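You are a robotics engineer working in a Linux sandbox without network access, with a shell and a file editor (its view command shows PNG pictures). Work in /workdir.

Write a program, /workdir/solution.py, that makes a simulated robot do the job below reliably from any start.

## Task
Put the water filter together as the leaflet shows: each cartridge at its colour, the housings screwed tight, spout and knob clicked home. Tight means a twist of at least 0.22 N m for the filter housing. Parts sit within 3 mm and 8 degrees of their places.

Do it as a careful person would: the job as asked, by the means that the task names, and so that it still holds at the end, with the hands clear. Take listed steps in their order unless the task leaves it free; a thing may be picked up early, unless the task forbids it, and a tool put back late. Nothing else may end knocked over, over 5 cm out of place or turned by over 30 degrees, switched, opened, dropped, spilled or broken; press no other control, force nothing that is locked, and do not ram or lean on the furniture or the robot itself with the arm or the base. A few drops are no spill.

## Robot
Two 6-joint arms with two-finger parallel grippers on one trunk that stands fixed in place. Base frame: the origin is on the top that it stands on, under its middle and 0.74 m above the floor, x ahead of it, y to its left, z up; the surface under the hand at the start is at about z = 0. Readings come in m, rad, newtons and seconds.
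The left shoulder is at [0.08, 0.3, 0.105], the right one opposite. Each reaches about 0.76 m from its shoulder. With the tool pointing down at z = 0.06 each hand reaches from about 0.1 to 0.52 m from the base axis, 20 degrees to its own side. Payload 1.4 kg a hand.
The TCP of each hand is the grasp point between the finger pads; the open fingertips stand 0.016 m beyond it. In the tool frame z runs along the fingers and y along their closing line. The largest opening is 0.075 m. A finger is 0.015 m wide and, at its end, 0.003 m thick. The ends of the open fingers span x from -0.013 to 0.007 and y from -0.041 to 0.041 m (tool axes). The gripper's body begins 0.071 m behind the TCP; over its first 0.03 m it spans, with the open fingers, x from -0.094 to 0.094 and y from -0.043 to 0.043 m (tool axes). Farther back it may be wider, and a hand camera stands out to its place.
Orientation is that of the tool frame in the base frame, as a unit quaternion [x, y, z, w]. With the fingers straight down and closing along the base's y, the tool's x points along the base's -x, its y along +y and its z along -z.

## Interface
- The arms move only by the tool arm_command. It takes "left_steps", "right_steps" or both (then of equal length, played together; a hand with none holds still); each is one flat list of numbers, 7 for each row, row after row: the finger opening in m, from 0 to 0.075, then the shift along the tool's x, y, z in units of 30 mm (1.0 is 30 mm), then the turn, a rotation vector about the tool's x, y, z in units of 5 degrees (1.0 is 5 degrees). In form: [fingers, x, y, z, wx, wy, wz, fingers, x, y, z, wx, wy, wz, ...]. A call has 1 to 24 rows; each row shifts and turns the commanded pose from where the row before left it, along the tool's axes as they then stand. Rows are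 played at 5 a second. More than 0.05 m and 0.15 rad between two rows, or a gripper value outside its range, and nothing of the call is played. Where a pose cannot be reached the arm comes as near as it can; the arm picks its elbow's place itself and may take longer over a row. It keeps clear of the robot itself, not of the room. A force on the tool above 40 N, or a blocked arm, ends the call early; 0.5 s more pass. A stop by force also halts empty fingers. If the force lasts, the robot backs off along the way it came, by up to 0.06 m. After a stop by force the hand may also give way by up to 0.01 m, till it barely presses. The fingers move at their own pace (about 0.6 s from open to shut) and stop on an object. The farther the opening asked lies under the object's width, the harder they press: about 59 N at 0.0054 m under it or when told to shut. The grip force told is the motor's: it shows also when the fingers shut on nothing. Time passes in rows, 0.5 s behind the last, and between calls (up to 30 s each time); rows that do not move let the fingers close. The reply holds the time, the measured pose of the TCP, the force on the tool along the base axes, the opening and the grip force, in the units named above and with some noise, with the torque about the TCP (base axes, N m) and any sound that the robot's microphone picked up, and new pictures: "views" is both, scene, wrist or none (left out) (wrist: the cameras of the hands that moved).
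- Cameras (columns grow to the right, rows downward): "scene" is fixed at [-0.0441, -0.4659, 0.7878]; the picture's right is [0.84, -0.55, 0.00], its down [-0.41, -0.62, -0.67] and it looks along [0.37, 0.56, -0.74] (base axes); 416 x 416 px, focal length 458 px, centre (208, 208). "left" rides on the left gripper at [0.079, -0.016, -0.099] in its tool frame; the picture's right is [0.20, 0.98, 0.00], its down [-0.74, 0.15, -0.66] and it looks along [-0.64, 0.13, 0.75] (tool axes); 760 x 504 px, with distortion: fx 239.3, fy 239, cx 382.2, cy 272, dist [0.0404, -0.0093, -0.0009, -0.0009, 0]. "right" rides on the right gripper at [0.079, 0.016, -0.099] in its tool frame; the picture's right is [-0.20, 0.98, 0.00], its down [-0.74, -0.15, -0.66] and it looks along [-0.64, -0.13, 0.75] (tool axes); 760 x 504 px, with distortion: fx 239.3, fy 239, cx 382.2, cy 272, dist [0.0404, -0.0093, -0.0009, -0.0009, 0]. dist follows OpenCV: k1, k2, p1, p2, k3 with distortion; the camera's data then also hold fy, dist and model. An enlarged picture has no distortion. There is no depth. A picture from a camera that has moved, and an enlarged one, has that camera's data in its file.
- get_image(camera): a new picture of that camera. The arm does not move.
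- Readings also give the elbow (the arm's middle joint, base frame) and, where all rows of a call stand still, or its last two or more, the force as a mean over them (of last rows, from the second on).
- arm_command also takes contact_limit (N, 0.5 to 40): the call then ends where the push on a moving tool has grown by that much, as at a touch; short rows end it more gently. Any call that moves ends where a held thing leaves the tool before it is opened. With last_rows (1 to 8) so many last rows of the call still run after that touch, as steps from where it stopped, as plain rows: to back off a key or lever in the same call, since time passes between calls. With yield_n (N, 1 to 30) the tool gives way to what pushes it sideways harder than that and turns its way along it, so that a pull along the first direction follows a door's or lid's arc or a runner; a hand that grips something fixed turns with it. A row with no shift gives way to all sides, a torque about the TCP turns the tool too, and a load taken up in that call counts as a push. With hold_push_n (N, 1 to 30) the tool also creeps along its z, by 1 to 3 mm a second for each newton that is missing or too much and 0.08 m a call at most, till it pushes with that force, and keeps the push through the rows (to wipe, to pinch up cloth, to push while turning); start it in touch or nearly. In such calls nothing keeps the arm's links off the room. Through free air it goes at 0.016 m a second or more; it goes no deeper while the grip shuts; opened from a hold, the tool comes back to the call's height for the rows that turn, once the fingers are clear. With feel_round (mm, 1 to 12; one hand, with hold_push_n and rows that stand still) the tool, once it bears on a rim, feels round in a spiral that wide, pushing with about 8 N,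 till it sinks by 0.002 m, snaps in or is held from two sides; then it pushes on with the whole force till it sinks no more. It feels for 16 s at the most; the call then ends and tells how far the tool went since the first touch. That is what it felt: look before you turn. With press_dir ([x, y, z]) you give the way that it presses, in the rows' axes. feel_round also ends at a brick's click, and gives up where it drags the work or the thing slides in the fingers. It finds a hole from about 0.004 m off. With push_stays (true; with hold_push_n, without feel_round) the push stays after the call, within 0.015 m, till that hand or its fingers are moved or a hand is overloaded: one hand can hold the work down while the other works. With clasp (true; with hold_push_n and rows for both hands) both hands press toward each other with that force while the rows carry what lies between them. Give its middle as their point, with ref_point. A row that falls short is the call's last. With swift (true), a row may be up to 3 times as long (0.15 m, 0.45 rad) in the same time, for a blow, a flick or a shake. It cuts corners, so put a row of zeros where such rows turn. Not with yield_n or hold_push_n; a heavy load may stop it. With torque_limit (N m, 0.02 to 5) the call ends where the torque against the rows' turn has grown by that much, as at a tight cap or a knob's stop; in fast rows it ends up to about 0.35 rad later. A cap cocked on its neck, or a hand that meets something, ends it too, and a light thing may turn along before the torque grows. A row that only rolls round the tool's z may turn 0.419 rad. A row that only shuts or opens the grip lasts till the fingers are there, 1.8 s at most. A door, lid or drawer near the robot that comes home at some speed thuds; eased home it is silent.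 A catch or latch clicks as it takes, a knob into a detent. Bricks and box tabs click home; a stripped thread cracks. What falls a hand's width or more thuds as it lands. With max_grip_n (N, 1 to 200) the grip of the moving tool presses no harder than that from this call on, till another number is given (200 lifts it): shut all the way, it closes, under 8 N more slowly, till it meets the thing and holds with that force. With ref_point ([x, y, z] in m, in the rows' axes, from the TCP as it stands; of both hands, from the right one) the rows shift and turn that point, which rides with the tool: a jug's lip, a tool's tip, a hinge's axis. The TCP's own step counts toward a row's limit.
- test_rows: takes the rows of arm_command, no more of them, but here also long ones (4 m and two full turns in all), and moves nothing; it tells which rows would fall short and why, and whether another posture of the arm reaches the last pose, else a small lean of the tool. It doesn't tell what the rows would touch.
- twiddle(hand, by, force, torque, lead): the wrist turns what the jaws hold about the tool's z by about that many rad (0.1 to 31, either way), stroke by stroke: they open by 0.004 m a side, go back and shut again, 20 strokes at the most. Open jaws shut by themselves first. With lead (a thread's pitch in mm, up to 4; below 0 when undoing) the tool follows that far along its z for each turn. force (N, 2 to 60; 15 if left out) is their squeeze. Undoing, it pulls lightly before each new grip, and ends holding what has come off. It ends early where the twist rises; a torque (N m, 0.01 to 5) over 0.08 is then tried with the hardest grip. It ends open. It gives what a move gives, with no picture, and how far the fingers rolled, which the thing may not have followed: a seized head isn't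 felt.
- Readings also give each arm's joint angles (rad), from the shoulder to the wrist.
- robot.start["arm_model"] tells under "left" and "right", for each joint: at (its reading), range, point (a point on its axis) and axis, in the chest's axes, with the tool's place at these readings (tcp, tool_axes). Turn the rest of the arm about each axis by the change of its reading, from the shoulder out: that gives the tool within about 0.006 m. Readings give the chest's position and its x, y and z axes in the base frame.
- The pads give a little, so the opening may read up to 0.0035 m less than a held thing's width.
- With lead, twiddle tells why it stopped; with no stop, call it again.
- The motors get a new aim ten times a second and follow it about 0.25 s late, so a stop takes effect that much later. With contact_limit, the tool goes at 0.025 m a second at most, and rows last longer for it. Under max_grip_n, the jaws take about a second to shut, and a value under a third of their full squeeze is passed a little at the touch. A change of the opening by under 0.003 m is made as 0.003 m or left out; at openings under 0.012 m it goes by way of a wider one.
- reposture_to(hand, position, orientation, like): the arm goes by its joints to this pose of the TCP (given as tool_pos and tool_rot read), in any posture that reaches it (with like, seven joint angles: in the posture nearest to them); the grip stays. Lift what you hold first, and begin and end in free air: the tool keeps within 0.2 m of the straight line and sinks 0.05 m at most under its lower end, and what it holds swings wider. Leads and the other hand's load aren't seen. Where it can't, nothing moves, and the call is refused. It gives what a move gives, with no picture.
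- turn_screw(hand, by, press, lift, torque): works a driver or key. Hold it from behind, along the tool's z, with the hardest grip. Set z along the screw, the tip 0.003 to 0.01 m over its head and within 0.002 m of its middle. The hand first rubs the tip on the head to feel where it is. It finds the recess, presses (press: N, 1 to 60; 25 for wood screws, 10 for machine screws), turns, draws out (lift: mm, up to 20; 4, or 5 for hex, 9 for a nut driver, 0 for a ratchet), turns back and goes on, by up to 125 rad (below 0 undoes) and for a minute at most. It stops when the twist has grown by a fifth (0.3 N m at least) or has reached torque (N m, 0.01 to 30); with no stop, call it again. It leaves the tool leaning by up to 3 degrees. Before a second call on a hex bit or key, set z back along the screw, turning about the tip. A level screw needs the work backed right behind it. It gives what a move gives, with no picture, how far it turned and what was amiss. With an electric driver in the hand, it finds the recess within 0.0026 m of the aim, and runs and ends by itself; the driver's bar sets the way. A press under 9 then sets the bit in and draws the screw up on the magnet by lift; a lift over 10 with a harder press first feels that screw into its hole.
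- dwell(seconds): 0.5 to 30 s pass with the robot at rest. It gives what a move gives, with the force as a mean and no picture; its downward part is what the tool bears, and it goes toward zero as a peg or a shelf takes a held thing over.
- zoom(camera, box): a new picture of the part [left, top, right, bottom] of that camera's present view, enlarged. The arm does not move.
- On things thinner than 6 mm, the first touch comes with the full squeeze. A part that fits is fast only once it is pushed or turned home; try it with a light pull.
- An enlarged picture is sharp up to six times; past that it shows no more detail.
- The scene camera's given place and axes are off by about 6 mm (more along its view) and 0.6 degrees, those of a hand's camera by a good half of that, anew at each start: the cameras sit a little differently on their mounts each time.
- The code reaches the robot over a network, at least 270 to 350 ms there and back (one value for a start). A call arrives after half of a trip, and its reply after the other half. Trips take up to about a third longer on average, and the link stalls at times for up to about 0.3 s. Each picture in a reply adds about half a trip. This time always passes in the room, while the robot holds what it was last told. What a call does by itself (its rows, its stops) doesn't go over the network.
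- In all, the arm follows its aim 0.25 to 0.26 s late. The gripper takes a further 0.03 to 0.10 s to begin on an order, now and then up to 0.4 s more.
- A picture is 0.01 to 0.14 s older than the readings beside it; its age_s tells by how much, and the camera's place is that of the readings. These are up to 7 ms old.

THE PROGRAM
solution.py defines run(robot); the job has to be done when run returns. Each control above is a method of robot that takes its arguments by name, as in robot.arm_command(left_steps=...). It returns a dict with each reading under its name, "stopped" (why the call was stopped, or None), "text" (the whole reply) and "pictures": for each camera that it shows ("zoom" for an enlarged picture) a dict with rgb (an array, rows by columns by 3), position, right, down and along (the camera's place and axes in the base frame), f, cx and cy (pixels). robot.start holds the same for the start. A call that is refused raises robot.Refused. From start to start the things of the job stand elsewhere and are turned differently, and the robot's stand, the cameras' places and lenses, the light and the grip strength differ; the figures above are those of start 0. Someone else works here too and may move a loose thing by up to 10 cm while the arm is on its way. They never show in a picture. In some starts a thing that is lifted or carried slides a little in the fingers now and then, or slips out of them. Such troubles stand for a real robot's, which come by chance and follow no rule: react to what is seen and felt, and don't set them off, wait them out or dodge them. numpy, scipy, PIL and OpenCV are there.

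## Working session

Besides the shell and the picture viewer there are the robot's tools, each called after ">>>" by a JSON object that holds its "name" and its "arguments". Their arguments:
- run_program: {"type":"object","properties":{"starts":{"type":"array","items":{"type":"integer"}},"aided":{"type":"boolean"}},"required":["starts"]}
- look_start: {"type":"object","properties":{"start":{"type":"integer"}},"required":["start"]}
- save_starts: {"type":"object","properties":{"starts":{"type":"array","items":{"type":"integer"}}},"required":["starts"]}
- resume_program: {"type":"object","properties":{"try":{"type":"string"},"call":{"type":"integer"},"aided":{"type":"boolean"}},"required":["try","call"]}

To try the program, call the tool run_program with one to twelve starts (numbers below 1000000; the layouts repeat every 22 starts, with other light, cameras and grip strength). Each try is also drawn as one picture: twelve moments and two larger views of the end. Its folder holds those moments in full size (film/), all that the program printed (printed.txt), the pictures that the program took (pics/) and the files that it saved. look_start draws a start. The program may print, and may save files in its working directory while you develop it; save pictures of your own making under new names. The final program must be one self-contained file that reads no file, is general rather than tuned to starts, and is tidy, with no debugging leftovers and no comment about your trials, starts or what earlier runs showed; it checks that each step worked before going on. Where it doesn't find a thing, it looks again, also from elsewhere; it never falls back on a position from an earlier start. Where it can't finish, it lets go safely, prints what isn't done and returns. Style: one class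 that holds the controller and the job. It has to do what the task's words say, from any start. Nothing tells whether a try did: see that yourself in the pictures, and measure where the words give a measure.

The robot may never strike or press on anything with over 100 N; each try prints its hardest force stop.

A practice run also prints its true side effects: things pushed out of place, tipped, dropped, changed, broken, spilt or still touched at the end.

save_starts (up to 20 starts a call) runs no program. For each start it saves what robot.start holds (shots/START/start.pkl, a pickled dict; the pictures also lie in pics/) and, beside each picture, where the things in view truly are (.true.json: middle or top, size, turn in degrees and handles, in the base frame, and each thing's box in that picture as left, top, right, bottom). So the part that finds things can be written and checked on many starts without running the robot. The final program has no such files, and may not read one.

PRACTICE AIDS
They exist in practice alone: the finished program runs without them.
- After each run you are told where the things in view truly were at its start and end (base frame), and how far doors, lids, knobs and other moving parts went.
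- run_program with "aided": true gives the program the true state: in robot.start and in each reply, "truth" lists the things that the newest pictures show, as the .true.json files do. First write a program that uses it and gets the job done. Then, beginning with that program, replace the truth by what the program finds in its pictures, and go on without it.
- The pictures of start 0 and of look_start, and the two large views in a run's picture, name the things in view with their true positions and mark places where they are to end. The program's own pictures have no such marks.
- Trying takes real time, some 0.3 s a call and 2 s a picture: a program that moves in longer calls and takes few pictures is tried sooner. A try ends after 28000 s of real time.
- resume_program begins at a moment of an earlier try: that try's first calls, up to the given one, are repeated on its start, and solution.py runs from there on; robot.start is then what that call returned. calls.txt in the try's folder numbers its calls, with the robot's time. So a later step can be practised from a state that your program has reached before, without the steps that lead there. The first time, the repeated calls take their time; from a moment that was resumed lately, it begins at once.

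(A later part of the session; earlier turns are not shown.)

```bash
cd /workdir/dev; ls; wc -l src/*; cat src/10_geometry.py src/20_arm.py
```

```text
__pycache__
build.py
c0.py
c1.py
c2.py
c3.py
c4.py
c5.py
c6.py
c7.py
c8.py
c9.py
cam.py
d0.py
d1.py
d2.py
d3.py
dv.py
ed.py
edges.py
ex.py
f0.py
f1.py
found.pkl
g0.py
g1.py
g2.py
k0.py
kin.py
main.py
mock.py
mont.py
s0.py
src
src_old
sv.py
t1.py
t1.txt
t2.py
t2.txt
t3.py
t3a.txt
t3b.txt
t4.py
t5.py
t6.py
tool.py
v0.py
v1.py
v2.py
  127 src/10_geometry.py
  193 src/20_arm.py
  190 src/30_vision.py
  163 src/40_product.py
  144 src/50_finding.py
   41 src/55_grips.py
  221 src/60_motion.py
  138 src/70_looking.py
  137 src/72_parts.py
   89 src/80_plan.py
  281 src/90_job.py
 1724 total
"""Puts the three-stage water filter together with two soft, roughly calibrated arms.

Places are kept in the frame of the filter base: origin on the table under its middle, y along it
toward the first stage, z up. The base is the landmark by which cameras and arms are calibrated.
Poses are 4x4 matrices; a part's frame lies in the middle of its lower end, z along its axis.
"""
import math
from itertools import permutations
from types import SimpleNamespace as Record

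import cv2
import numpy as np
from scipy.spatial.transform import Rotation

X, Y, Z = np.eye(3)
ORIGIN = np.zeros(3)


# ---------------------------------------------------------------- geometry

def norm(v):
    return np.linalg.norm(v, axis=-1)


def unit(v):
    return v / np.maximum(norm(v), 1e-12)[..., None]


def dot(a, b):
    return np.sum(a * b, -1)


def turn(axis, angle=1.0):
    """Rotation matrices for the rotation vectors axis * angle."""
    v = np.asarray(axis) * np.asarray(angle)[..., None]
    size = norm(v)[..., None, None]
    k = np.cross(np.eye(3), unit(v)[..., None, :])
    return np.eye(3) + np.sin(size) * k + (1 - np.cos(size)) * (k @ k)


def frame(place=ORIGIN, axes=np.eye(3)):
    pose = np.zeros(np.broadcast_shapes(np.shape(place)[:-1], np.shape(axes)[:-2]) + (4, 4))
    pose[..., :3, :3], pose[..., :3, 3], pose[..., 3, 3] = axes, place, 1
    return pose


def inverse(pose):
    back = np.swapaxes(pose[..., :3, :3], -1, -2)
    return frame(-(back @ pose[..., :3, 3:])[..., 0], back)


def apply(pose, points):
    return np.asarray(points) @ np.swapaxes(pose[..., :3, :3], -1, -2) + pose[..., None, :3, 3]


def shifted(pose, by):
    return frame(pose[..., :3, 3] + by, pose[..., :3, :3])


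def nudged(pose, step):
    """The pose shifted by step[:3] and turned about its own origin by step[3:]."""
    return frame(pose[:3, 3] + step[..., :3], turn(step[..., 3:]) @ pose[:3, :3])


def step_between(a, b):
    return np.r_[b[:3, 3] - a[:3, 3], Rotation.from_matrix(b[:3, :3] @ a[:3, :3].T).as_rotvec()]


def aligned(a, b):
    """The shortest rotation that takes direction a to direction b."""
    axis = np.cross(a, b)
    return turn(unit(axis) if norm(axis) > 1e-9 else X, math.atan2(norm(axis), a @ b))


def grid(*ranges):
    return np.stack(np.meshgrid(*ranges, indexing='ij'), -1).reshape(-1, len(ranges))


def box(middle, half, axes=np.eye(3)):
    return Record(pose=frame(middle, axes), half=np.array(half, float), round=False)


def rod(a, b, radius):
    a, b = np.array(a, float), np.array(b, float)
    return Record(pose=frame((a + b) / 2, aligned(Z, unit(b - a))),
                  half=np.array([radius, radius, norm(b - a) / 2]), round=True)


def placed(pose, solids):
    return [Record(pose=pose @ s.pose, half=s.half, round=s.round) for s in solids]


def distance(points, solids, most=0.1):
    """Signed distance of each point from the nearest solid, up to the most."""
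    flat = np.ascontiguousarray(points.reshape(-1, 3).T, np.float32)
    least = np.full(flat.shape[1], most, np.float32)
    low, high = flat.min(1, initial=9) - most, flat.max(1, initial=-9) + most
    for solid in solids:
        middle, axes = solid.pose[:3, 3], solid.pose[:3, :3]
        reach = abs(axes) @ solid.half
        if np.all((middle + reach > low) & (middle - reach < high)):
            x, y, z = np.abs(np.float32(axes.T) @ flat - np.float32(middle @ axes)[:, None])
            hx, hy, hz = solid.half.tolist()
            over = (np.sqrt(x * x + y * y) - hx, z - hz) if solid.round else (x - hx, y - hy, z - hz)
            outside = np.sqrt(sum(np.maximum(o, 0) ** 2 for o in over))
            least = np.minimum(least, np.where(outside > 0, outside, np.maximum.reduce(over)))
    return least.reshape(points.shape[:-1])


def hidden(eye, points, solids, margin=0.002):
    """Which points have a solid, grown by the margin, between them and the eye."""
    result = np.zeros(len(points), bool)
    for solid in solids:
        to_solid = inverse(solid.pose)
        start = apply(to_solid, eye[None])[0]
        ray = apply(to_solid, points) - start + 1e-12
        half = solid.half + margin
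        cuts = np.stack([(-half - start) / ray, (half - start) / ray])
        enter = np.maximum(cuts.min(0).max(1), 0)
        leave = np.minimum(cuts.max(0).min(1), 1 - 3 * abs(margin) / norm(ray))
        hit = enter < leave
        if solid.round:
            nearest = np.clip(-(ray[:, :2] @ start[:2]) / dot(ray[:, :2], ray[:, :2]), enter, leave)
            hit &= norm(start[:2] + nearest[:, None] * ray[:, :2]) < half[0]
        result |= hit
    return result


# ---------------------------------------------------------------- the arms

JOINT_AXES = np.array([Z, Y, Y, Y, Z, X])
JOINT_PLACES = np.array([(0, 0, 0), (0.02, 0, 0.105), (0, 0, 0.264), (0.245, 0, 0.06), (0.074, 0, 0), (0, 0, 0)])
FLANGE = frame((0.1663, 0, -0.044), turn(Y, math.pi / 2))
LOWEST = np.array([-2.0, -1.2, -1.5359, -1.5359, -1.5359, -2.0595])
HIGHEST = np.array([2.0, 2.0595, 1.2, 1.5359, 1.5359, 2.0595])
USUAL = np.array([0, 0.2, -0.2, 1.0, 0, 0])
FRICTION = np.array([3.3, 8, 10, 8, 7, 6]) / 1000           # rad by which each joint trails its aim
STIFFNESS = np.array([80, 80, 80, 10, 10, 10])              # N m per rad
BACKLASH = 0.003
LINK_MASSES = np.array([0, 1.4, 1.0, 0.45, 0.4, 0.7])
LINK_MIDDLES = np.array([(0, 0, 0, 1), (0, 0, 0.132, 1), (0.1225, 0, 0.03, 1), (0.037, 0, 0, 1),
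                         (0.02, 0, 0, 1), (0.075, 0, -0.005, 1)])
WIDEST = 0.075
DOWN = turn(Y, math.pi)

# What makes an arm lie elsewhere than it reads: for each joint an offset, a gain, bending and play
# under gravity, and play against its motion; then shift and turn of the foot and of the camera.
ERROR_MEAN = np.r_[[0] * 6, 0, 6, -4, -10, -2, 0, [0] * 12, -2, [0] * 5, 0, 0, 0, 0, -15, 0, [0] * 6] / 1000
ERROR_SPREAD = np.r_[25, 25, 25, 30, 30, 30, [10] * 6, 3, 4, 4, 15, 15, 15, [4] * 6, 2, 1, 1, 1, 2, 2,
                     15, 15, 5, 8, 9, 20, 0.7, 0.7, 0.7, 4, 4, 4] / 1000
JOINT_SCATTER = 0.002                                       # rad left unexplained by that model

# A finger's sections in the tool frame (mm): z, its far edge in x, its thickness. Its near face is x = 7.
FINGER = np.array([(16, -4, 3), (9, -10.5, 4.2), (0, -18.5, 5.8), (-11, -28, 7.7), (-20, -36, 11),
                   (-34, -49, 17), (-46, -65, 22), (-56, -96, 28), (-70, -96, 29)])
# The edges of a finger that its own camera sees as the outline (mm).
FINGER_OUTER = np.array([(6.9, 2.8, 15.9), (6.9, 5.7, -0.1), (7.1, 7.5, -11), (7.3, 10.8, -19.6),
                         (7.3, 15.4, -30.5), (7.4, 21.1, -44.2), (6.2, 25, -51.2)])
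FINGER_INNER = np.array([(-3.2, 0.2, 17.1), (-10.5, 0.2, 9.2), (-18, 0.2, 0.7), (-34.2, 1.3, -17.7),
                         (-49.9, 2.3, -35.4)])


def links(q):
    """Frames of the six links and of the tool, seen from the arm's foot."""
    joints = frame(JOINT_PLACES, turn(JOINT_AXES, q))
    frames = [joints[..., 0, :, :]]
    for i in range(1, 6):
        frames.append(frames[-1] @ joints[..., i, :, :])
    return np.stack(frames + [frames[-1] @ FLANGE], -3)


def joint_angles(tool):
    """Angles that give the tool this pose seen from the foot, and how far the elbow is still bent."""
    hand = tool @ inverse(FLANGE)
    wrist = hand[..., :3, 3]
    swing = np.arctan2(wrist[..., 1], wrist[..., 0])
    axes = turn(Z, -swing) @ hand[..., :3, :3]
    pitch = (np.arctan2(-axes[..., 2, 0], axes[..., 0, 0]) + math.pi / 2) % math.tau - math.pi / 2
    out = norm(wrist[..., :2]) - 0.02 - 0.074 * np.cos(pitch)
    up = wrist[..., 2] - 0.105 + 0.074 * np.sin(pitch)
    upper, fore, span = 0.264, math.hypot(0.245, 0.06), np.hypot(out, up)
    above = np.arccos(np.clip((upper ** 2 + span ** 2 - fore ** 2) / (2 * upper * span), -1, 1))
    below = np.arccos(np.clip((fore ** 2 + span ** 2 - upper ** 2) / (2 * fore * span), -1, 1))
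    shoulder = math.pi / 2 - np.arctan2(up, out) - above
    forearm = math.atan2(0.06, 0.245) - np.arctan2(up, out) + below
    q = [swing, shoulder, forearm - shoulder, pitch - forearm, np.arcsin(np.clip(axes[..., 1, 0], -1, 1)),
         np.arctan2(-axes[..., 1, 2], axes[..., 1, 1])]
    return np.stack(q, -1), above + below


def new_arm(name):
    side = 1 if name == 'left' else -1
    right, down = unit(np.array([0.2032 * side, 0.9791, -0.0003])), np.array([-0.7386, 0.1532 * side, -0.6565])
    along = unit(np.cross(right, down))
    mount = frame((0.079, -0.0163 * side, -0.099), np.c_[right, np.cross(along, right), along])
    foot = frame((0.06, 0.3 * side, 0))
    return Record(name=name, side=side, told_foot=foot, told_mount=mount, foot=foot, mount=mount,
                  errors=ERROR_MEAN.copy(), doubt=np.diag(ERROR_SPREAD ** 2), sightings=[],
                  local=np.zeros(6), local_q=USUAL, q=None, lag=np.zeros(6), way=np.zeros(6),
                  opening=WIDEST, width=WIDEST, held=None, in_hand=None, way_out=None)


def error_terms(q, way):
    frames = links(q)[..., :6, :, :]
    moments = (frames @ LINK_MIDDLES[:, :, None])[..., :3, 0] * LINK_MASSES[:, None]
    borne = np.cumsum(LINK_MASSES[::-1])[::-1]
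    lever = np.cumsum(moments[..., ::-1, :], -2)[..., ::-1, :] - borne[:, None] * frames[..., :3, 3]
    load = dot((frames[..., :3, :3] @ JOINT_AXES[:, :, None])[..., 0], np.cross(lever, -9.81 * Z))
    return np.stack([np.ones_like(q), q - USUAL, load, np.tanh(load / 0.05), way + 0 * q], -2)


def angle_errors(arm, q, way, local=True):
    errors = np.sum(error_terms(q, way) * arm.errors[:30].reshape(5, 6), -2)
    return errors + local * arm.local * np.exp(-8 * norm(q - arm.local_q) ** 2)[..., None]


def true_foot(arm):
    return nudged(arm.foot, arm.errors[30:36])


def true_links(arm, q=None, way=None, local=True):
    """Where the links and the tool truly are at these readings."""
    q, way = arm.q if q is None else q, arm.way if way is None else way
    return true_foot(arm) @ links(q + angle_errors(arm, q, way, local))


def tool_pose(arm, q=None):
    return true_links(arm, q)[..., 6, :, :]


def readings_for(arm, tool, way=None):
    """The readings at which the tool truly has this pose, and the room (rad) left to the limits."""
    true, bend = joint_angles(inverse(true_foot(arm)) @ tool)
    q = true
    for _ in range(2):
        q = true - angle_errors(arm, q, arm.way if way is None else way)
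    return q, np.minimum(np.minimum(q - LOWEST, HIGHEST - q).min(-1), bend / 2 - 0.15)


def camera_model(arm, q, way, local=False):
    """The hand camera's pose, and how it changes with the arm's errors and with its joints."""
    frames = true_links(arm, q, way, local)
    camera = frames[6] @ nudged(arm.mount, arm.errors[36:])

    def turning(axes, about):
        return np.vstack([np.cross(axes, camera[:3, 3] - about).T, axes.T])

    by_joint = turning((frames[:6, :3, :3] @ JOINT_AXES[:, :, None])[..., 0], frames[:6, :3, 3])
    by_error = np.hstack([by_joint * term for term in error_terms(q, way)]
                         + [np.eye(6)[:, :3], turning(np.eye(3), true_foot(arm)[:3, 3]),
                            np.kron(np.eye(2), frames[6, :3, :3])])
    return camera, by_error, by_joint


def model_scatter(by_joint):
    return by_joint @ by_joint.T * JOINT_SCATTER ** 2 + np.diag([0.0003] * 3 + [0.001] * 3) ** 2


def calibrate(arm):
    """Fits the arm's errors to all its sightings of the base; the last one also corrects it locally."""
    if not arm.sightings:
        return
    for _ in range(2):
        weight = np.diag(ERROR_SPREAD ** -2.0)
        pull = weight @ (ERROR_MEAN - arm.errors)
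        for seen in arm.sightings:
            camera, by_error, by_joint = camera_model(arm, seen.q, seen.way)
            soften = np.linalg.inv(np.eye(6) + seen.weight @ model_scatter(by_joint))
            miss = step_between(camera, seen.pose)
            known = soften @ seen.weight
            trust = 1.0 if seen is arm.sightings[-1] else 1 / (1 + miss @ known @ miss / 40)
            weight += trust * by_error.T @ known @ by_error
            pull += trust * by_error.T @ (known @ miss + soften @ seen.pull)
        arm.doubt = np.linalg.inv(weight)
        arm.errors = arm.errors + arm.doubt @ pull
    seen = arm.sightings[-1]
    camera, _, by_joint = camera_model(arm, seen.q, seen.way)
    weight = by_joint.T @ seen.weight @ by_joint + np.eye(6) / (1.5 * JOINT_SCATTER) ** 2
    arm.local = np.linalg.solve(weight, by_joint.T @ (seen.weight @ step_between(camera, seen.pose) + seen.pull))
    arm.local_q = seen.q


def finger_points(opening):
    """Points (m) on the skin of the two fingers, one array for each."""
    points = [(x, y, z) for z, far, thick in FINGER for y in (0.03 * (16 - z), thick)
              for x in np.linspace(far, 7, 2 + int((7 - far) / (10 if z > -30 else 22)))]
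    return [(np.array(points) / 1000 + Y * opening / 2) * [1, side, 1] for side in (1, -1)]


def hand_balls(side, opening):
    """The hand as balls (x, y, z, radius) in the tool frame."""
    lens = np.array([0.088, -0.018 * side, -0.111])
    balls = [(*p, 0) for finger in finger_points(opening) for p in finger]
    balls += [(x, y, -0.078, 0.016) for x in np.linspace(-0.082, -0.005, 5) for y in (-0.033, -0.011, 0.011, 0.033)]
    balls += [(-0.044, 0, z, 0.034) for z in (-0.11, -0.135)] + [(*lens, 0.022)]
    balls += [(*p, 0.013) for p in np.linspace((-0.005, 0, -0.122), lens, 5)[:-1]]
    return np.array(balls)


def link_balls(frames):
    """Upper arm, forearm and wrist as balls of 0.048 m."""
    shoulder, elbow, fore_end, wrist = (frames[..., i, :3, 3] for i in (1, 2, 3, 4))
    spans = [(shoulder, elbow, (0.45, 0.7, 1)), (elbow, fore_end, (0.25, 0.5, 0.75, 1)), (fore_end, wrist, (0.5, 1))]
    return np.stack([a + (b - a) * share for a, b, shares in spans for share in shares], -2)


def arm_solids(arm, q=None):
    frames = true_links(arm, q)
    joints = frames[1:5, :3, 3]
    reach = arm.width / 2 + 0.029
    hand = [box((-0.044, 0, -0.07), (0.052, reach, 0.022)), rod((-0.044, 0, -0.09), (-0.044, 0, -0.2), 0.04),
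            box((-0.018, 0, -0.016), (0.028, reach - 0.012, 0.033)), box((0.05, 0, -0.114), (0.055, 0.032, 0.018))]
    return [rod(a - 0.04 * unit(b - a), b + 0.04 * unit(b - a), 0.05) for a, b in zip(joints, joints[1:])] \
        + placed(frames[6], hand)


def tool_axes(heading, tilt):
    """Fingers down, their tips leaning by the tilt toward the heading, the camera on the other side."""
    return turn(Z, heading) @ turn(Y, -np.asarray(tilt)) @ DOWN
```

```bash
cd /workdir/dev; cat src/30_vision.py src/40_product.py
```

```text
# ---------------------------------------------------------------- pictures

# Weights of red, green and blue whose sum falls from the inside of an edge to its outside.
LIGHT = np.ones(3) / 3
INK = -np.array([0, 0.3, 0.7])
ANY = np.zeros(3)                                           # any change of colour will do


def new_view(picture):
    left, _, right = np.linalg.svd(np.c_[picture['right'], picture['down'], picture['along']])
    return Record(image=cv2.GaussianBlur(picture['rgb'].astype(np.float32), (0, 0), 0.6),
                  pose=frame(picture['position'], left @ right), bend=picture.get('dist'),
                  focal=np.array([picture['f'], picture.get('fy', picture['f'])]),
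                  centre=np.array([picture['cx'], picture['cy']]) - 0.5,
                  free=np.ones(picture['rgb'].shape[:2], np.uint8), solids=[])


def project(view, points):
    """Pixels of the points; those far to the side or behind land outside the picture."""
    local = (points - view.pose[:3, 3]) @ view.pose[:3, :3]
    depth = np.maximum(local[..., 2], 0.25 * norm(local[..., :2]) + 1e-9)
    x, y = local[..., 0] / depth, local[..., 1] / depth
    if view.bend is not None:
        k1, k2, p1, p2, _ = view.bend
        r2 = np.minimum(x * x + y * y, 4.5)
        scale = 1 + r2 * (k1 + r2 * k2)
        x, y = x * scale + 2 * p1 * x * y + p2 * (r2 + 2 * x * x), y * scale + p1 * (r2 + 2 * y * y) + 2 * p2 * x * y
    return np.stack([x, y], -1) * view.focal + view.centre


def sample(image, pixels, how=cv2.INTER_LINEAR):
    """The image's values at the pixels, zero outside it."""
    flat = pixels.reshape(-1, 2).astype(np.float32)
    rows = np.resize(flat, (len(flat) // 1024 + 1, 1024, 2))
    values = cv2.remap(image, rows, None, how).reshape((-1,) + image.shape[2:])
    return values[:len(flat)].reshape(pixels.shape[:-1] + image.shape[2:])


def mask_hand(view, opening):
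    """Marks what the camera's own hand covers; the view's pose is that in the tool frame."""
    palm = grid((-0.1, -0.04, 0.009), np.linspace(-1, 1, 7) * (opening / 2 + 0.031), (-0.061, -0.09))
    for piece in finger_points(opening) + [palm]:
        cv2.fillConvexPoly(view.free, cv2.convexHull(project(view, piece).astype(np.int32)), 0)
    view.free = cv2.erode(view.free, np.ones((7, 7), np.uint8))


def in_sight(view, points, solids=()):
    return (sample(view.free, project(view, points), cv2.INTER_NEAREST) > 0) \
        & ~hidden(view.pose[:3, 3], points, view.solids + list(solids))


def edge_rows(points, tangents, outward, colour, keep=True):
    """Edge points as rows: place, direction, the way out of the thing, colour weights."""
    rows = np.hstack(np.broadcast_arrays(points, tangents, outward, colour))
    return rows[np.broadcast_to(keep, len(rows))]


def line(a, b, count, outward, colour, keep=True):
    shares = (np.arange(count)[:, None] + 0.5) / count
    return edge_rows(a + shares * (b - a), unit(b - a), outward, colour, keep)


def spokes(count):
    angles = np.arange(count) * math.tau / count
    return np.c_[np.cos(angles), np.sin(angles), 0 * angles]


def circle(middle, radius, count, colour, keep=True):
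    out = spokes(count)
    return edge_rows(middle + radius * out, np.cross(Z, out), out, colour, keep)


def grazing(a, b, radius, eye, side):
    """The normal with which a ray from the eye grazes a rod, on the side that is given."""
    along = unit(b - a)
    to_eye = eye - a - along * ((eye - a) @ along)
    across = unit(np.cross(along, to_eye))
    share = min(radius / norm(to_eye), 1.0)
    return unit(to_eye) * share + across * math.copysign(math.sqrt(1 - share ** 2), across @ side)


def slab_outline(slab, rounding, corner, eye, spacing, colour):
    """The outline of an upright box with rounded edges, without its corners."""
    rows = []
    for across, along in ((X, Y), (Y, X)):
        half = along * (slab.half @ along - corner)
        for face in (across, -across):
            for lid in (Z, -Z):
                middle = slab.pose[:3, 3] + (face + lid) * (slab.half - rounding)
                out = grazing(middle - half, middle + half, rounding, eye, face + lid)
                rows.append(line(middle - half + rounding * out, middle + half + rounding * out,
                                 int(2 * norm(half) / spacing), out, colour, out @ face >= 0 and out @ lid >= 0))
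    return np.vstack(rows)


def moved(pose, edges):
    axes = pose[:3, :3].T
    return np.hstack([apply(pose, edges[:, :3]), edges[:, 3:6] @ axes, edges[:, 6:9] @ axes, edges[:, 9:]])


def trace(view, edges, reach):
    """Seeks each edge point across its edge, within reach pixels.

    Gives by how many pixels the edge lies off, how that changes with the point's place, and
    whether an edge was there.
    """
    pixels = project(view, edges[:, :3])
    slopes = (project(view, edges[:, None, :3] + 1e-5 * np.eye(3)) - pixels[:, None]) / 1e-5
    along = unit(np.einsum('nk,nkj->nj', edges[:, 3:6], slopes))
    across = along[:, ::-1] * [1, -1]
    across *= np.where(np.einsum('nk,nkj,nj->n', edges[:, 6:9], slopes, across) < 0, -1, 1)[:, None]
    offsets = np.arange(-reach - 1.5, reach + 1.6, 0.5)
    strip = sum(sample(view.image, (pixels + k * along)[:, None] + offsets[:, None] * across[:, None]) for k in (-1, 0, 1)) / 3
    profile = dot(strip, edges[:, None, 9:])
    fall = np.where(edges[:, 9:].any(1)[:, None], profile[:, :-4] - profile[:, 4:], norm(strip[:, :-4] - strip[:, 4:]))
    offsets = offsets[3:-3]
    peak = (fall[:, 1:-1] >= fall[:, :-2]) & (fall[:, 1:-1] > fall[:, 2:])
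    merit = np.where(peak, fall[:, 1:-1] / (abs(profile[:, 3:-3]) + 25), 0) / (1 + 0.5 * (offsets / reach) ** 2)
    best = np.argmax(merit >= np.where(edges[:, 9:].any(1), 0.6, 1)[:, None] * merit.max(1, keepdims=True), 1)
    rows = np.arange(len(best))
    before, at, after = (fall[rows, best + i] for i in range(3))
    off = offsets[best] + 0.25 * np.clip((before - after) / np.minimum(before - 2 * at + after, -1e-6), -1, 1)
    return off, np.einsum('nkj,nj->nk', slopes, across), peak[rows, best] & (at > 10)


def fit_pose(pose, prior, doubt, evidence, reaches, sign=1):
    """Lays edges on pictures by moving a thing (sign 1) or the camera (sign -1).

    evidence(pose, reach) lists views with the edges that they should show. The prior pose and its
    covariance hold what the pictures leave open.
    """
    prior_weight = np.linalg.inv(doubt)
    for reach in reaches:
        offs, slopes, expected = [np.zeros(0)], [np.zeros((0, 6))], 0
        for view, edges in evidence(pose, reach):
            if len(edges):
                off, slope, found = trace(view, edges, reach)
                offs.append(off[found])
                slopes.append(sign * np.hstack([slope, np.cross(edges[:, :3] - pose[:3, 3], slope)])[found])
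                expected += len(edges)
        off, slope = np.concatenate(offs), np.vstack(slopes)
        step, home = np.zeros(6), step_between(pose, prior)
        for scale in (reach, reach / 2, reach / 4, reach / 4):
            trust = 1 / (1 + ((off - slope @ step) / scale) ** 2) / max(0.8, reach / 3) ** 2
            weight = slope.T @ (trust[:, None] * slope)
            step = np.linalg.solve(weight + prior_weight, slope.T @ (trust * off) + prior_weight @ home)
        pose = nudged(pose, step)
    left = off - slope @ step
    good = int(np.sum(abs(left) < reaches[-1] / 2))
    return Record(pose=pose, weight=weight, pull=slope.T @ (trust * left), good=good,
                  share=good / max(expected, 1), doubt=np.linalg.inv(weight + prior_weight))


def best_move(view, edges, moves, width):
    """Of these rigid moves, the one that lays the edges on the most contrast, width pixels to each side."""
    rays = edges[:, :3] - view.pose[:3, 3]
    out = unit(np.cross(rays, edges[:, 3:6]))
    out *= (np.sign(dot(out, edges[:, 6:9])) * width * norm(rays) / view.focal[0])[:, None]
    scores = []
    for batch in np.array_split(moves, len(moves) // 1000 + 1):
        pixels = [project(view, apply(batch, edges[:, :3] + side * out)) for side in (-1, 1)]
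        inner, outer = (dot(sample(view.image, p), edges[:, 9:]) for p in pixels)
        free = sample(view.free, pixels[0], cv2.INTER_NEAREST) * sample(view.free, pixels[1], cv2.INTER_NEAREST)
        scores.append(np.sum(np.clip(inner - outer, -30, 50) * free, 1))
    return moves[np.argmax(np.concatenate(scores))]


def fit_mount(arm, views):
    """Finds the camera's true place on the hand from the outline of the open fingers."""
    view = Record(**{**vars(views[0]), 'image': np.mean([v.image for v in views], 0), 'pose': arm.told_mount,
                     'free': np.ones_like(views[0].free)})
    rows = []
    for mirror in ([1, 1, 1], [1, -1, 1]):
        outer, inner = ((corners / 1000 + Y * WIDEST / 2) * mirror for corners in (FINGER_OUTER, FINGER_INNER))
        rows += [line(a, b, 5, Y * mirror, -LIGHT) for a, b in zip(outer, outer[1:])]
        rows += [line(a, b, 4, -Y * mirror, -LIGHT) for a, b in zip(inner, inner[1:])]
        rows.append(line(outer[0] - 0.0026 * Y * mirror, outer[0], 1, Z, -LIGHT))
    edges, axes = np.vstack(rows), arm.told_mount[:3, :3]
    across = np.arange(-0.012, 0.0121, 0.0015)
    move = best_move(view, edges, frame(grid(across, across, np.arange(-0.022, 0.0221, 0.002)) @ axes.T), 3)

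    def evidence(pose, _):
        view.pose = pose
        return [(view, edges)]

    spread = np.kron(np.eye(2), axes) * [0.003, 0.003, 0.006, 0.003, 0.003, 0.003]
    return fit_pose(inverse(move) @ arm.told_mount, arm.told_mount, spread @ spread.T, evidence,
                    (6, 4, 3, 2, 1.5), -1)


# ---------------------------------------------------------------- the filter and its parts

BASE_TOP, BOARD_TOP = 0.0455, 0.01
BASE = box((0, 0, (BOARD_TOP + BASE_TOP) / 2), (0.05, 0.165, (BASE_TOP - BOARD_TOP) / 2))
BOARD = box((0.0743, -0.0003, BOARD_TOP / 2), (0.165, 0.36, BOARD_TOP / 2))
TABLE = box((0, 0, -0.5), (2, 2, 0.5))
# The hands stay over the work: off the leaflet that leans behind the board, and off whatever is beyond.
SURROUNDINGS = [box((0.443, 0, 0.072), (0.1, 0.31, 0.2), turn(Y, 0.52)), box((0.92, 0, 0), (0.5, 2, 2)),
                box((0, 1.19, 0), (2, 0.5, 2)), box((0, -1.19, 0), (2, 0.5, 2))]
NECKS = np.array([(0, y, BASE_TOP) for y in (0.12, 0.038, -0.044)])
LABELS = NECKS - 0.0387 * X
NECK_TOP, SPIGOT_TOP = 0.0615, 0.08
STEM, STEM_TOP = np.array([-0.026, -0.114, BASE_TOP]), 0.06
SOCKET, SOCKET_TOP = np.array([0.02, -0.138, BASE_TOP]), 0.063
HOLDER, HOLDER_TOP = np.array([0.15, -0.16, BOARD_TOP]), 0.028
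RAIL_TOP = 0.019
RAILS = [box((0.135, y + side, 0.0145), (0.031, 0.002, 0.0045)) for y in (0.195, 0.103, 0.011) for side in (-0.0135, 0.0135)]


def post(foot, top, radius):
    return rod(foot, (foot[0], foot[1], top), radius)


FITTINGS = [post(neck, top, radius) for neck in NECKS for top, radius in ((NECK_TOP, 0.022), (SPIGOT_TOP, 0.006))] \
    + [post(STEM, STEM_TOP, 0.004), post(SOCKET, SOCKET_TOP, 0.012), post(HOLDER, HOLDER_TOP, 0.011)] + RAILS

FLOORS = [BOARD] + [box((0.135, y, 0.0145), (0.031, 0.016, 0.0045)) for y in (0.195, 0.103, 0.011)] + [BASE]

# Tints: the direction of a colour in the log ratios of red and blue to green, and its least strength.
TINTS = {'yellow': (0.2, -0.98, 0.25), 'red': (0.96, -0.29, 0.4), 'blue': (-0.75, 0.66, 0.12), 'teal': (-0.99, -0.1, 0.4)}
CARTRIDGE_COLOURS = ('black', 'yellow', 'red')
COLOURS = ['unseen', 'plain', 'black', *TINTS]
HUES = {'yellow': np.array([0.5, 0.5, -1]), 'red': np.array([1, -0.5, -0.5]), 'black': -LIGHT,
        'blue': np.array([-1, 0, 1]), 'teal': np.array([-1, 0.7, 0.3]), 'chrome': ANY}
SPOUT_LINE = np.array([(0, 0, z) for z in np.arange(0.056, 0.112, 0.008)]
                      + [(0.032 - 0.032 * math.cos(a), 0, 0.1165 + 0.032 * math.sin(a)) for a in np.linspace(0, 2.9, 12)])


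def probes(inside, outside):
    """Points that should and should not show a part's colour, with weights.

    Their coordinates (mm) run across the line of sight, toward the eye, toward the rim that outlines the
    top, and along the axis.
    """
    return np.vstack([np.c_[np.array(points) / 1000, np.full(len(points), weight / len(points))]
                      for points, weight in ((inside, 1), (outside, -1.5))])


def solid_probes(radius, length, rows):
    def outline(r, beyond):
        sides = [(side * r, 0, 0, z) for side in (-1, 1) for z in np.linspace(0.1, 0.9, rows) * length]
        return sides + [(r * math.sin(a), 0, way * r * math.cos(a), z) for a in (-0.8, 0, 0.8)
                        for way, z in ((1, length + beyond), (-1, -beyond))]

    return probes(outline(0.75 * radius, -3) + [(0, 0, 0, length / 2)], outline(radius + 4, 2))


def round_kind(name, radius, length, **details):
    skin = [(*(radius * out + z * Z), 0) for z in np.linspace(0, length, 2 + int(length / 0.02)) for out in spokes(12)]
    return Record(name=name, radius=radius, length=length, solids=[rod(ORIGIN, length * Z, radius)],
                  skin=np.array(skin), **details)


# A part is gripped at one of the heights on its axis, or that far aside of it, with the tool tilted against
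# it by one of the tilts (degrees), and pinched so far beyond the TCP. On its way down to its seat it is
# measured anew at each of the stops.
SEAL = round_kind(
    'seal', 0.0275, 0.004, width=0.005, heights=(0.003, 0.0047), asides=(-0.025, 0.025), tilts=(0, 10, 20),
    pinch=0.013, squeeze=15, stops=(0.038, 0.022, 0.019),
    probes=probes(np.c_[25 * spokes(16), [2] * 16], np.c_[np.vstack([17 * spokes(8), 34 * spokes(8)]), [2] * 16]))
CARTRIDGE = round_kind(
    'cartridge', 0.0177, 0.09, width=0.0345, heights=(0.076, 0.06, 0.045), asides=(0,), tilts=range(-90, 91, 15),
    pinch=0.003, squeeze=35, stops=(0.024, 0.022),
    probes=probes([(x, y, 0, z) for x, y in ((-12, 12), (0, 17), (12, 12)) for z in (14, 35, 55, 76)],
                  [(x, 0, 0, z) for x in (-22, 22) for z in (20, 45, 70)]
                  + [(x, 16, 0, z) for x in (-8, 8) for z in (3, 87)] + [(0, 0, 13, 90), (0, 0, -13, 0)]))
HOUSING = round_kind(
    'housing', 0.0268, 0.112, width=0.052, heights=(0.1, 0.075, 0.056), asides=(0,), tilts=range(-90, 91, 15),
    pinch=0.002, squeeze=40, stops=(0.099, 0.08, 0.008, 0.005), probes=solid_probes(27, 112, 4))
KNOB = round_kind(
    'knob', 0.0127, 0.022, width=0.025, heights=(0.013,), asides=(0,), tilts=range(-90, 91, 15),
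    pinch=0.008, squeeze=45, stops=(0.015, 0.013), probes=solid_probes(13, 22, 2))
SPOUT = Record(
    name='spout', radius=0.007, length=0.153, width=0.008, heights=(0.11, 0.1, 0.085), asides=(0,),
    tilts=range(-80, 81, 20), pinch=0.002, squeeze=200, stops=(0.022, 0.02),
    solids=[rod(ORIGIN, 0.05 * Z, 0.009), rod(0.05 * Z, SPOUT_LINE[7], 0.0045)]
    + [rod(a, 2 * b - a, 0.0055) for a, b in zip(SPOUT_LINE[7::2], SPOUT_LINE[8::2])],
    skin=np.array([(0, 0, z, 0.009) for z in (0.009, 0.022, 0.035, 0.048)] + [(*p, 0.006) for p in SPOUT_LINE]))
THREAD = 0.0095                                             # how far a housing sinks as it is screwed on


def leaflet_steps(label_colours):
    """Each step: the kind and colour of its part, and the pose in which the part is set on."""
    def step(kind, colour, place, height, heading=0.0):
        return Record(kind=kind, colour=colour, seat=frame((*place[:2], height), turn(Z, heading)), part=None, tries=0)

    return [step(SEAL, 'black', neck, BASE_TOP) for neck in NECKS] \
        + [step(CARTRIDGE, colour, neck, NECK_TOP) for neck, colour in zip(NECKS, label_colours)] \
        + [step(HOUSING, 'blue', neck, 0.059) for neck in NECKS] \
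        + [step(KNOB, 'teal', STEM, 0.049), step(SPOUT, 'chrome', SOCKET, 0.046, -math.pi / 2)]


def band_edges(eye, radius, ends, colour, roundings=(None, None), count=10):
    """The outline of a stretch of a round part. An end with no rounding only borders on the next stretch."""
    low, high = ends[0] * Z, ends[1] * Z
    sides = [grazing(low, high, radius, eye, sign * np.cross(Z, eye)) for sign in (1, -1)]
    rows = [line(low + radius * out, high + radius * out, count, out, colour, norm(eye[:2]) > 1.2 * radius) for out in sides]
    for end, way, rounding in zip((low, high), (-Z, Z), roundings):
        rim = circle(end - way * (rounding or 0), radius - (rounding or 0), 32, colour)
        out, to_eye = rim[:, 6:9], unit(eye - rim[:, :3])
        if rounding is None:
            rows.append(edge_rows(rim[:, :3], rim[:, 3:6], way, colour, dot(out, to_eye) > 0.2))
        else:
            normal = unit(np.cross(rim[:, 3:6], to_eye))
            normal *= np.sign(dot(normal, out + way))[:, None]
            keep = (dot(normal, out) > 0) & (normal @ way > 0)
            rows.append(edge_rows(rim[:, :3] + rounding * normal, rim[:, 3:6], normal, colour, keep))
    return np.vstack(rows)


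def part_edges(part, eye):
    """The edges that the part shows to an eye, both in the part's frame."""
    kind, colour = part.kind, HUES[part.colour]
    if kind is SEAL:
        near, far = (0.004, 0) if eye[2] > 0 else (0, 0.004)
        hole = circle(ORIGIN, 0.0225, 32, colour)
        hole[:, 2] = np.where(dot(hole[:, 6:9], eye - hole[:, :3]) > 0, near, far)
        hole[:, 6:9] *= -1
        return np.vstack([band_edges(eye, 0.0275, (0, 0.004), colour, (0, 0), 1), hole])
    if kind is CARTRIDGE:
        bores = [circle(z * Z, 0.0065, 12, -LIGHT, way * unit(eye - z * Z)[2] > 0.35) for z, way in ((0, -1), (0.09, 1))]
        return np.vstack([band_edges(eye, 0.0177, (0.008, 0.082), colour, count=16)] + bores)
    if kind is HOUSING:
        rows = np.vstack([band_edges(eye, 0.0264, (0.094, 0.112), colour, (None, 0.003), 4),
                          band_edges(eye, 0.0268, (0, 0.016), colour, (0, None), 3)])
        inner = (rows[:, 2] > 0.015) & (rows[:, 2] < 0.095) & (abs(rows[:, 8]) == 1)
        rows[inner, 9:] = ANY
        rows[inner & (rows[:, 8] * (eye[2] - rows[:, 2]) > 0), :2] *= 0.865       # seen through the clear wall
        tube = band_edges(eye, 0.0255, (0.022, 0.088), ANY, count=8)
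        return np.vstack([rows, tube[abs(tube[:, 5]) > 0.5]])
    if kind is KNOB:
        return band_edges(eye, 0.0127, (0, 0.022), colour, (0.0005, 0.003), 5)
    rows = [band_edges(eye, 0.009, (0.018, 0.049), ANY, count=8)[:16], band_edges(eye, 0.005, (0.001, 0.016), ANY, count=4)[:8]]
    for a, b in zip(SPOUT_LINE, SPOUT_LINE[1:]):
        for sign in (1, -1):
            out = grazing(a, b, 0.0045, eye, sign * np.cross(b - a, eye - a))
            rows.append(line(a + 0.0045 * out, b + 0.0045 * out, 2, out, ANY, abs(unit(b - a) @ unit(eye - a)) < 0.9))
    return np.vstack(rows)


def station_edges(eye, rough=False):
    """Edges of base, board and labels. A rough search leaves out the edge that the leaflet stands near."""
    board = slab_outline(BOARD, 0.003, 0.025, eye, 0.016, -LIGHT)
    rows = [slab_outline(BASE, 0.0059, 0.008, eye, 0.008, LIGHT), board[~(rough & (board[:, 0] > 0.225))]]
    for neck, label in zip(NECKS, LABELS):
        for side in (1, -1):
            long_side, short_side = label + side * 0.0054 * X, label + side * 0.0199 * Y
            rows.append(line(long_side - 0.017 * Y, long_side + 0.017 * Y, 8, side * X, INK))
            rows.append(line(short_side - 0.004 * X, short_side + 0.004 * X, 4, side * Y, INK))
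        rows.append(circle(neck + (SPIGOT_TOP - BASE_TOP) * Z, 0.003, 8, -LIGHT))
    return np.vstack(rows)
```

```bash
cd /workdir/dev; cat src/50_finding.py src/55_grips.py
```

```text
# ---------------------------------------------------------------- finding parts

def colour_map(view):
    """For each pixel the index in COLOURS of what it looks like."""
    pixels = view.image[::4, ::4].reshape(-1, 3)
    white = pixels[np.argsort(pixels.sum(1))[int(0.78 * len(pixels)):int(0.96 * len(pixels))]].mean(0)
    logs = np.log(view.image / white + 0.05).astype(np.float32)
    redness, blueness, light = logs[..., 0] - logs[..., 1], logs[..., 2] - logs[..., 1], logs.mean(-1)
    around = cv2.morphologyEx(light, cv2.MORPH_CLOSE, np.ones((11, 11), np.uint8))
    black = light < np.clip(around - 0.3, -1.45, -0.95)
    colours = np.where(black, COLOURS.index('black'), COLOURS.index('plain')).astype(np.uint8)
    for name, (red, blue, least) in TINTS.items():
        strength = red * redness + blue * blueness - 1.5 * np.maximum(abs(blue * redness - red * blueness) - 0.04, 0)
        colours[strength > least + 0.3 * (light < -1.5)] = COLOURS.index(name)
    return colours * view.free


def read_labels(views):
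    """The colours of the three labels on the base."""
    points = LABELS[:, None] + np.linspace(-0.012, 0.012, 5)[:, None] * Y
    seen = np.hstack([sample(view.colours, project(view, points), cv2.INTER_NEAREST) for view in views])
    return max(permutations(CARTRIDGE_COLOURS),
               key=lambda order: sum(np.sum(row == COLOURS.index(colour)) for row, colour in zip(seen, order)))


def silhouette(view, solids):
    """The pixels that these solids cover."""
    covered = np.zeros_like(view.free)
    for solid in solids:
        rim = spokes(12) if solid.round else grid((-1, 1), (-1, 1), [0])
        points = apply(solid.pose, np.vstack([rim + z * Z for z in np.linspace(-1, 1, 5)]) * solid.half)
        pixels = project(view, points[(points - view.pose[:3, 3]) @ view.pose[:3, 2] > 0.01])
        if len(pixels) > 2:
            cv2.fillConvexPoly(covered, cv2.convexHull(np.rint(pixels).astype(np.int32)), 1)
    return cv2.dilate(covered, np.ones((3, 3), np.uint8)) > 0


def likeness(view, colour, explained):
    """1 where the view shows this colour, -1 where it shows bare room, about 0 where it tells nothing."""
    values = {'unseen': 0, 'plain': -1, colour: 1}
    like = np.float32([values.get(name, -0.2) for name in COLOURS])[view.colours]
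    like[silhouette(view, view.solids) & ((like < 0) | (colour == 'black'))] = 0
    like[silhouette(view, explained) & (like > 0)] = 0
    return like


def probe_points(kind, poses, eye):
    """The kind's probes as they lie, for this eye, on a part at each of these poses."""
    axis, to_eye = poses[:, :3, 2], eye - middle_of(kind, poses)
    across = unit(np.cross(axis, to_eye))
    near = np.cross(across, axis)
    rim = near * np.where(dot(axis, to_eye) > 0, -1, 1)[:, None]
    return kind.probes[:, :4] @ np.stack([across, near, rim, axis], 1) + poses[:, None, :3, 3]


def match(kind, poses, views, likes, solids=None):
    """How many views' worth of evidence there is for a part at each pose, and how many could tell."""
    score, telling, weights = 0.0, 0.0, kind.probes[:, 4]
    for view, like in zip(views, likes):
        points = probe_points(kind, poses, view.pose[:3, 3])
        values = sample(like, project(view, points))
        if solids is not None:
            values *= ~hidden(view.pose[:3, 3], points.reshape(-1, 3), solids).reshape(values.shape)
        score = score + np.where(weights > 0, values, np.maximum(values, 0)) @ weights
        telling = telling + abs(values) @ np.maximum(weights, 0)
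    return score, telling


def floor_under(points):
    heights = np.zeros(points.shape[:-1])
    for slab in FLOORS:
        over = np.all(abs(points[..., :2] - slab.pose[:2, 3]) < slab.half[:2], -1)
        heights = np.where(over, slab.pose[2, 3] + slab.half[2], heights)
    return heights


def posed(kind, middles, axes):
    return frame(middles - kind.length / 2 * axes[..., 2], axes)


def middle_of(kind, pose):
    return pose[..., :3, 3] + kind.length / 2 * pose[..., :3, 2]


def likely_poses(kind, views, likes):
    """Standing and lying poses at the spots where the views show the most of the part's colour."""
    step = 0.003 if kind is SEAL else kind.radius / 4
    spots = grid(np.arange(-0.34, 0.27, step), np.arange(-0.62, 0.62, step), [0])
    spots[:, 2] = floor_under(spots)
    lying = turn(Z, np.arange(12) * math.pi / 12) @ turn(Y, math.pi / 2)
    poses = []
    for height, axes in [(kind.length / 2, np.eye(3)[None]), (kind.radius, lying)][:1 if kind is SEAL else 2]:
        points = (spots + height * Z)[:, None] + (0.025 * spokes(5) if kind is SEAL else ORIGIN[None])
        shown = sum(np.maximum(sample(like, project(view, points)), -0.5).mean(1) for view, like in zip(views, likes))
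        best = np.argsort(-shown)[:400]
        poses.append(posed(kind, (spots[best] + height * Z)[:, None], axes).reshape(-1, 4, 4))
    return np.vstack(poses)


def best_near(kind, pose, pivot, spread, views, likes, random):
    """The pose that matches the views best, within about this spread along and about the pivot's axes."""
    def poses(steps):
        return pivot @ frame(steps[..., :3] * spread[:3], turn(steps[..., 3:] * spread[3:])) @ inverse(pivot) @ pose

    step, width = np.zeros(6), np.ones(6)
    for _ in range(5):
        steps = step + width * random.normal(size=(200, 6))
        best = steps[np.argsort(0.01 * norm(steps) ** 2 - match(kind, poses(steps), views, likes)[0])[:20]]
        step, width = best.mean(0), 0.8 * best.std(0) + 0.2 * width
    return poses(step)


def flipped(kind, pose):
    return pose @ frame(kind.length * Z, turn(X, math.pi))


def at_rest(kind, pose):
    """The pose made to stand or lie flat on what is under it, or None if it is far from doing so."""
    middle, axis = middle_of(kind, pose), pose[:3, 2]
    for ideal, height, slack in ((np.sign(axis[2]) * Z, kind.length / 2, 0.3), (unit(axis * [1, 1, 0]), kind.radius, 0.04)):
        place = middle * [1, 1, 0] + (floor_under(middle) + height) * Z
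        if norm(ideal - axis) < slack and norm(place - middle) < 0.004 and kind is not SPOUT:
            return posed(kind, place, aligned(axis, ideal) @ pose[:3, :3])
    return None


def end_vote(part, view, solids):
    """Above 0 if the view bears out which end of the part is the open one: only the closed end looks smooth."""
    kind, vote = part.kind, 0.0
    face = np.vstack([ring / 4 * spokes(4 * ring) for ring in (1, 2, 3, 4)])
    x, y = face[:, :2].T
    smooth = np.c_[x * 0 + 1, x, y, x * x, x * y, y * y]
    for end, way in ((0, -1), (kind.length, 1)):
        points = apply(part.pose, face * (kind.radius - 0.0075) + end * Z)
        to_eye = view.pose[:3, 3] - points.mean(0)
        facing = way * unit(to_eye) @ part.pose[:3, 2]
        pixels = facing * 1.7 * kind.radius * view.focal[0] / norm(to_eye)
        if 0.42 < facing < 0.88 and pixels > 14 and in_sight(view, points, solids).all():
            logs = np.log(sample(view.image, project(view, points)) + 10)
            rough = norm(np.std(logs - smooth @ np.linalg.lstsq(smooth, logs, rcond=None)[0], 0))
            vote -= way * np.clip(math.log(rough / 0.08) / 0.4, -1, 1) * min(pixels / 25, 1)
    return vote


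# ---------------------------------------------------------------- grips

WAYS = np.arange(24) * math.tau / 24
BACK_OFF = 0.05


def backed(tool, by=BACK_OFF):
    return tool @ frame(-by * Z)


def grips_on(kind):
    """The tool's poses in the part's frame: a row for each grip, of the ways round the part that come to the same."""
    height, aside, tilt = grid(kind.heights, kind.asides, np.radians(kind.tilts)).T
    tools = frame(np.c_[0 * aside, aside, height], tool_axes(0, tilt)) @ frame((-0.001, 0, -kind.pinch))
    grips = frame(ORIGIN, turn(Z, WAYS)) @ tools[:, None]
    grips = grips[:, ::2].reshape(-1, 1, 4, 4) if kind is SPOUT else grips
    if kind is SEAL:
        return grips
    balls = hand_balls(1, kind.width + 0.016)
    gaps = [distance(apply(backed(grips[:, 0], by), balls[:, :3]), kind.solids) - balls[:, 3] for by in (0, 0.02, 0.04)]
    return grips[np.min(gaps, (0, 2)) > 0.004]


def seating_quality(kind, grips):
    """How well a part is seen, guided and pushed onto its seat with these grips."""
    tilt = np.degrees(np.arctan2(-grips[..., 2, 0], -grips[..., 2, 2]))
    if kind is KNOB or kind is SEAL:
        return np.interp(tilt, (-90, -45, -15, 0, 20, 45, 90), (0.02, 0.2, 0.8, 1, 1, 0.5, 0.02))
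    return np.interp(tilt, (-90, -45, -15, 0, 15, 40, 60, 90), (0.02, 0.15, 0.3, 0.75, 1, 1, 0.55, 0.05))


def lift_off(kind, pose):
    """How far straight up a part at this pose has to go to be free."""
    return kind.stops[0] + 0.01 if floor_under(pose[:3, 3]) > 0.04 and pose[2, 2] > 0.9 else 0.03


def miss(pose, seat):
    """How far (m, rad) a part's lower end and axis are from the seat's."""
    return norm(pose[:3, 3] - seat[:3, 3]), norm(pose[:3, 2] - seat[:3, 2])
```

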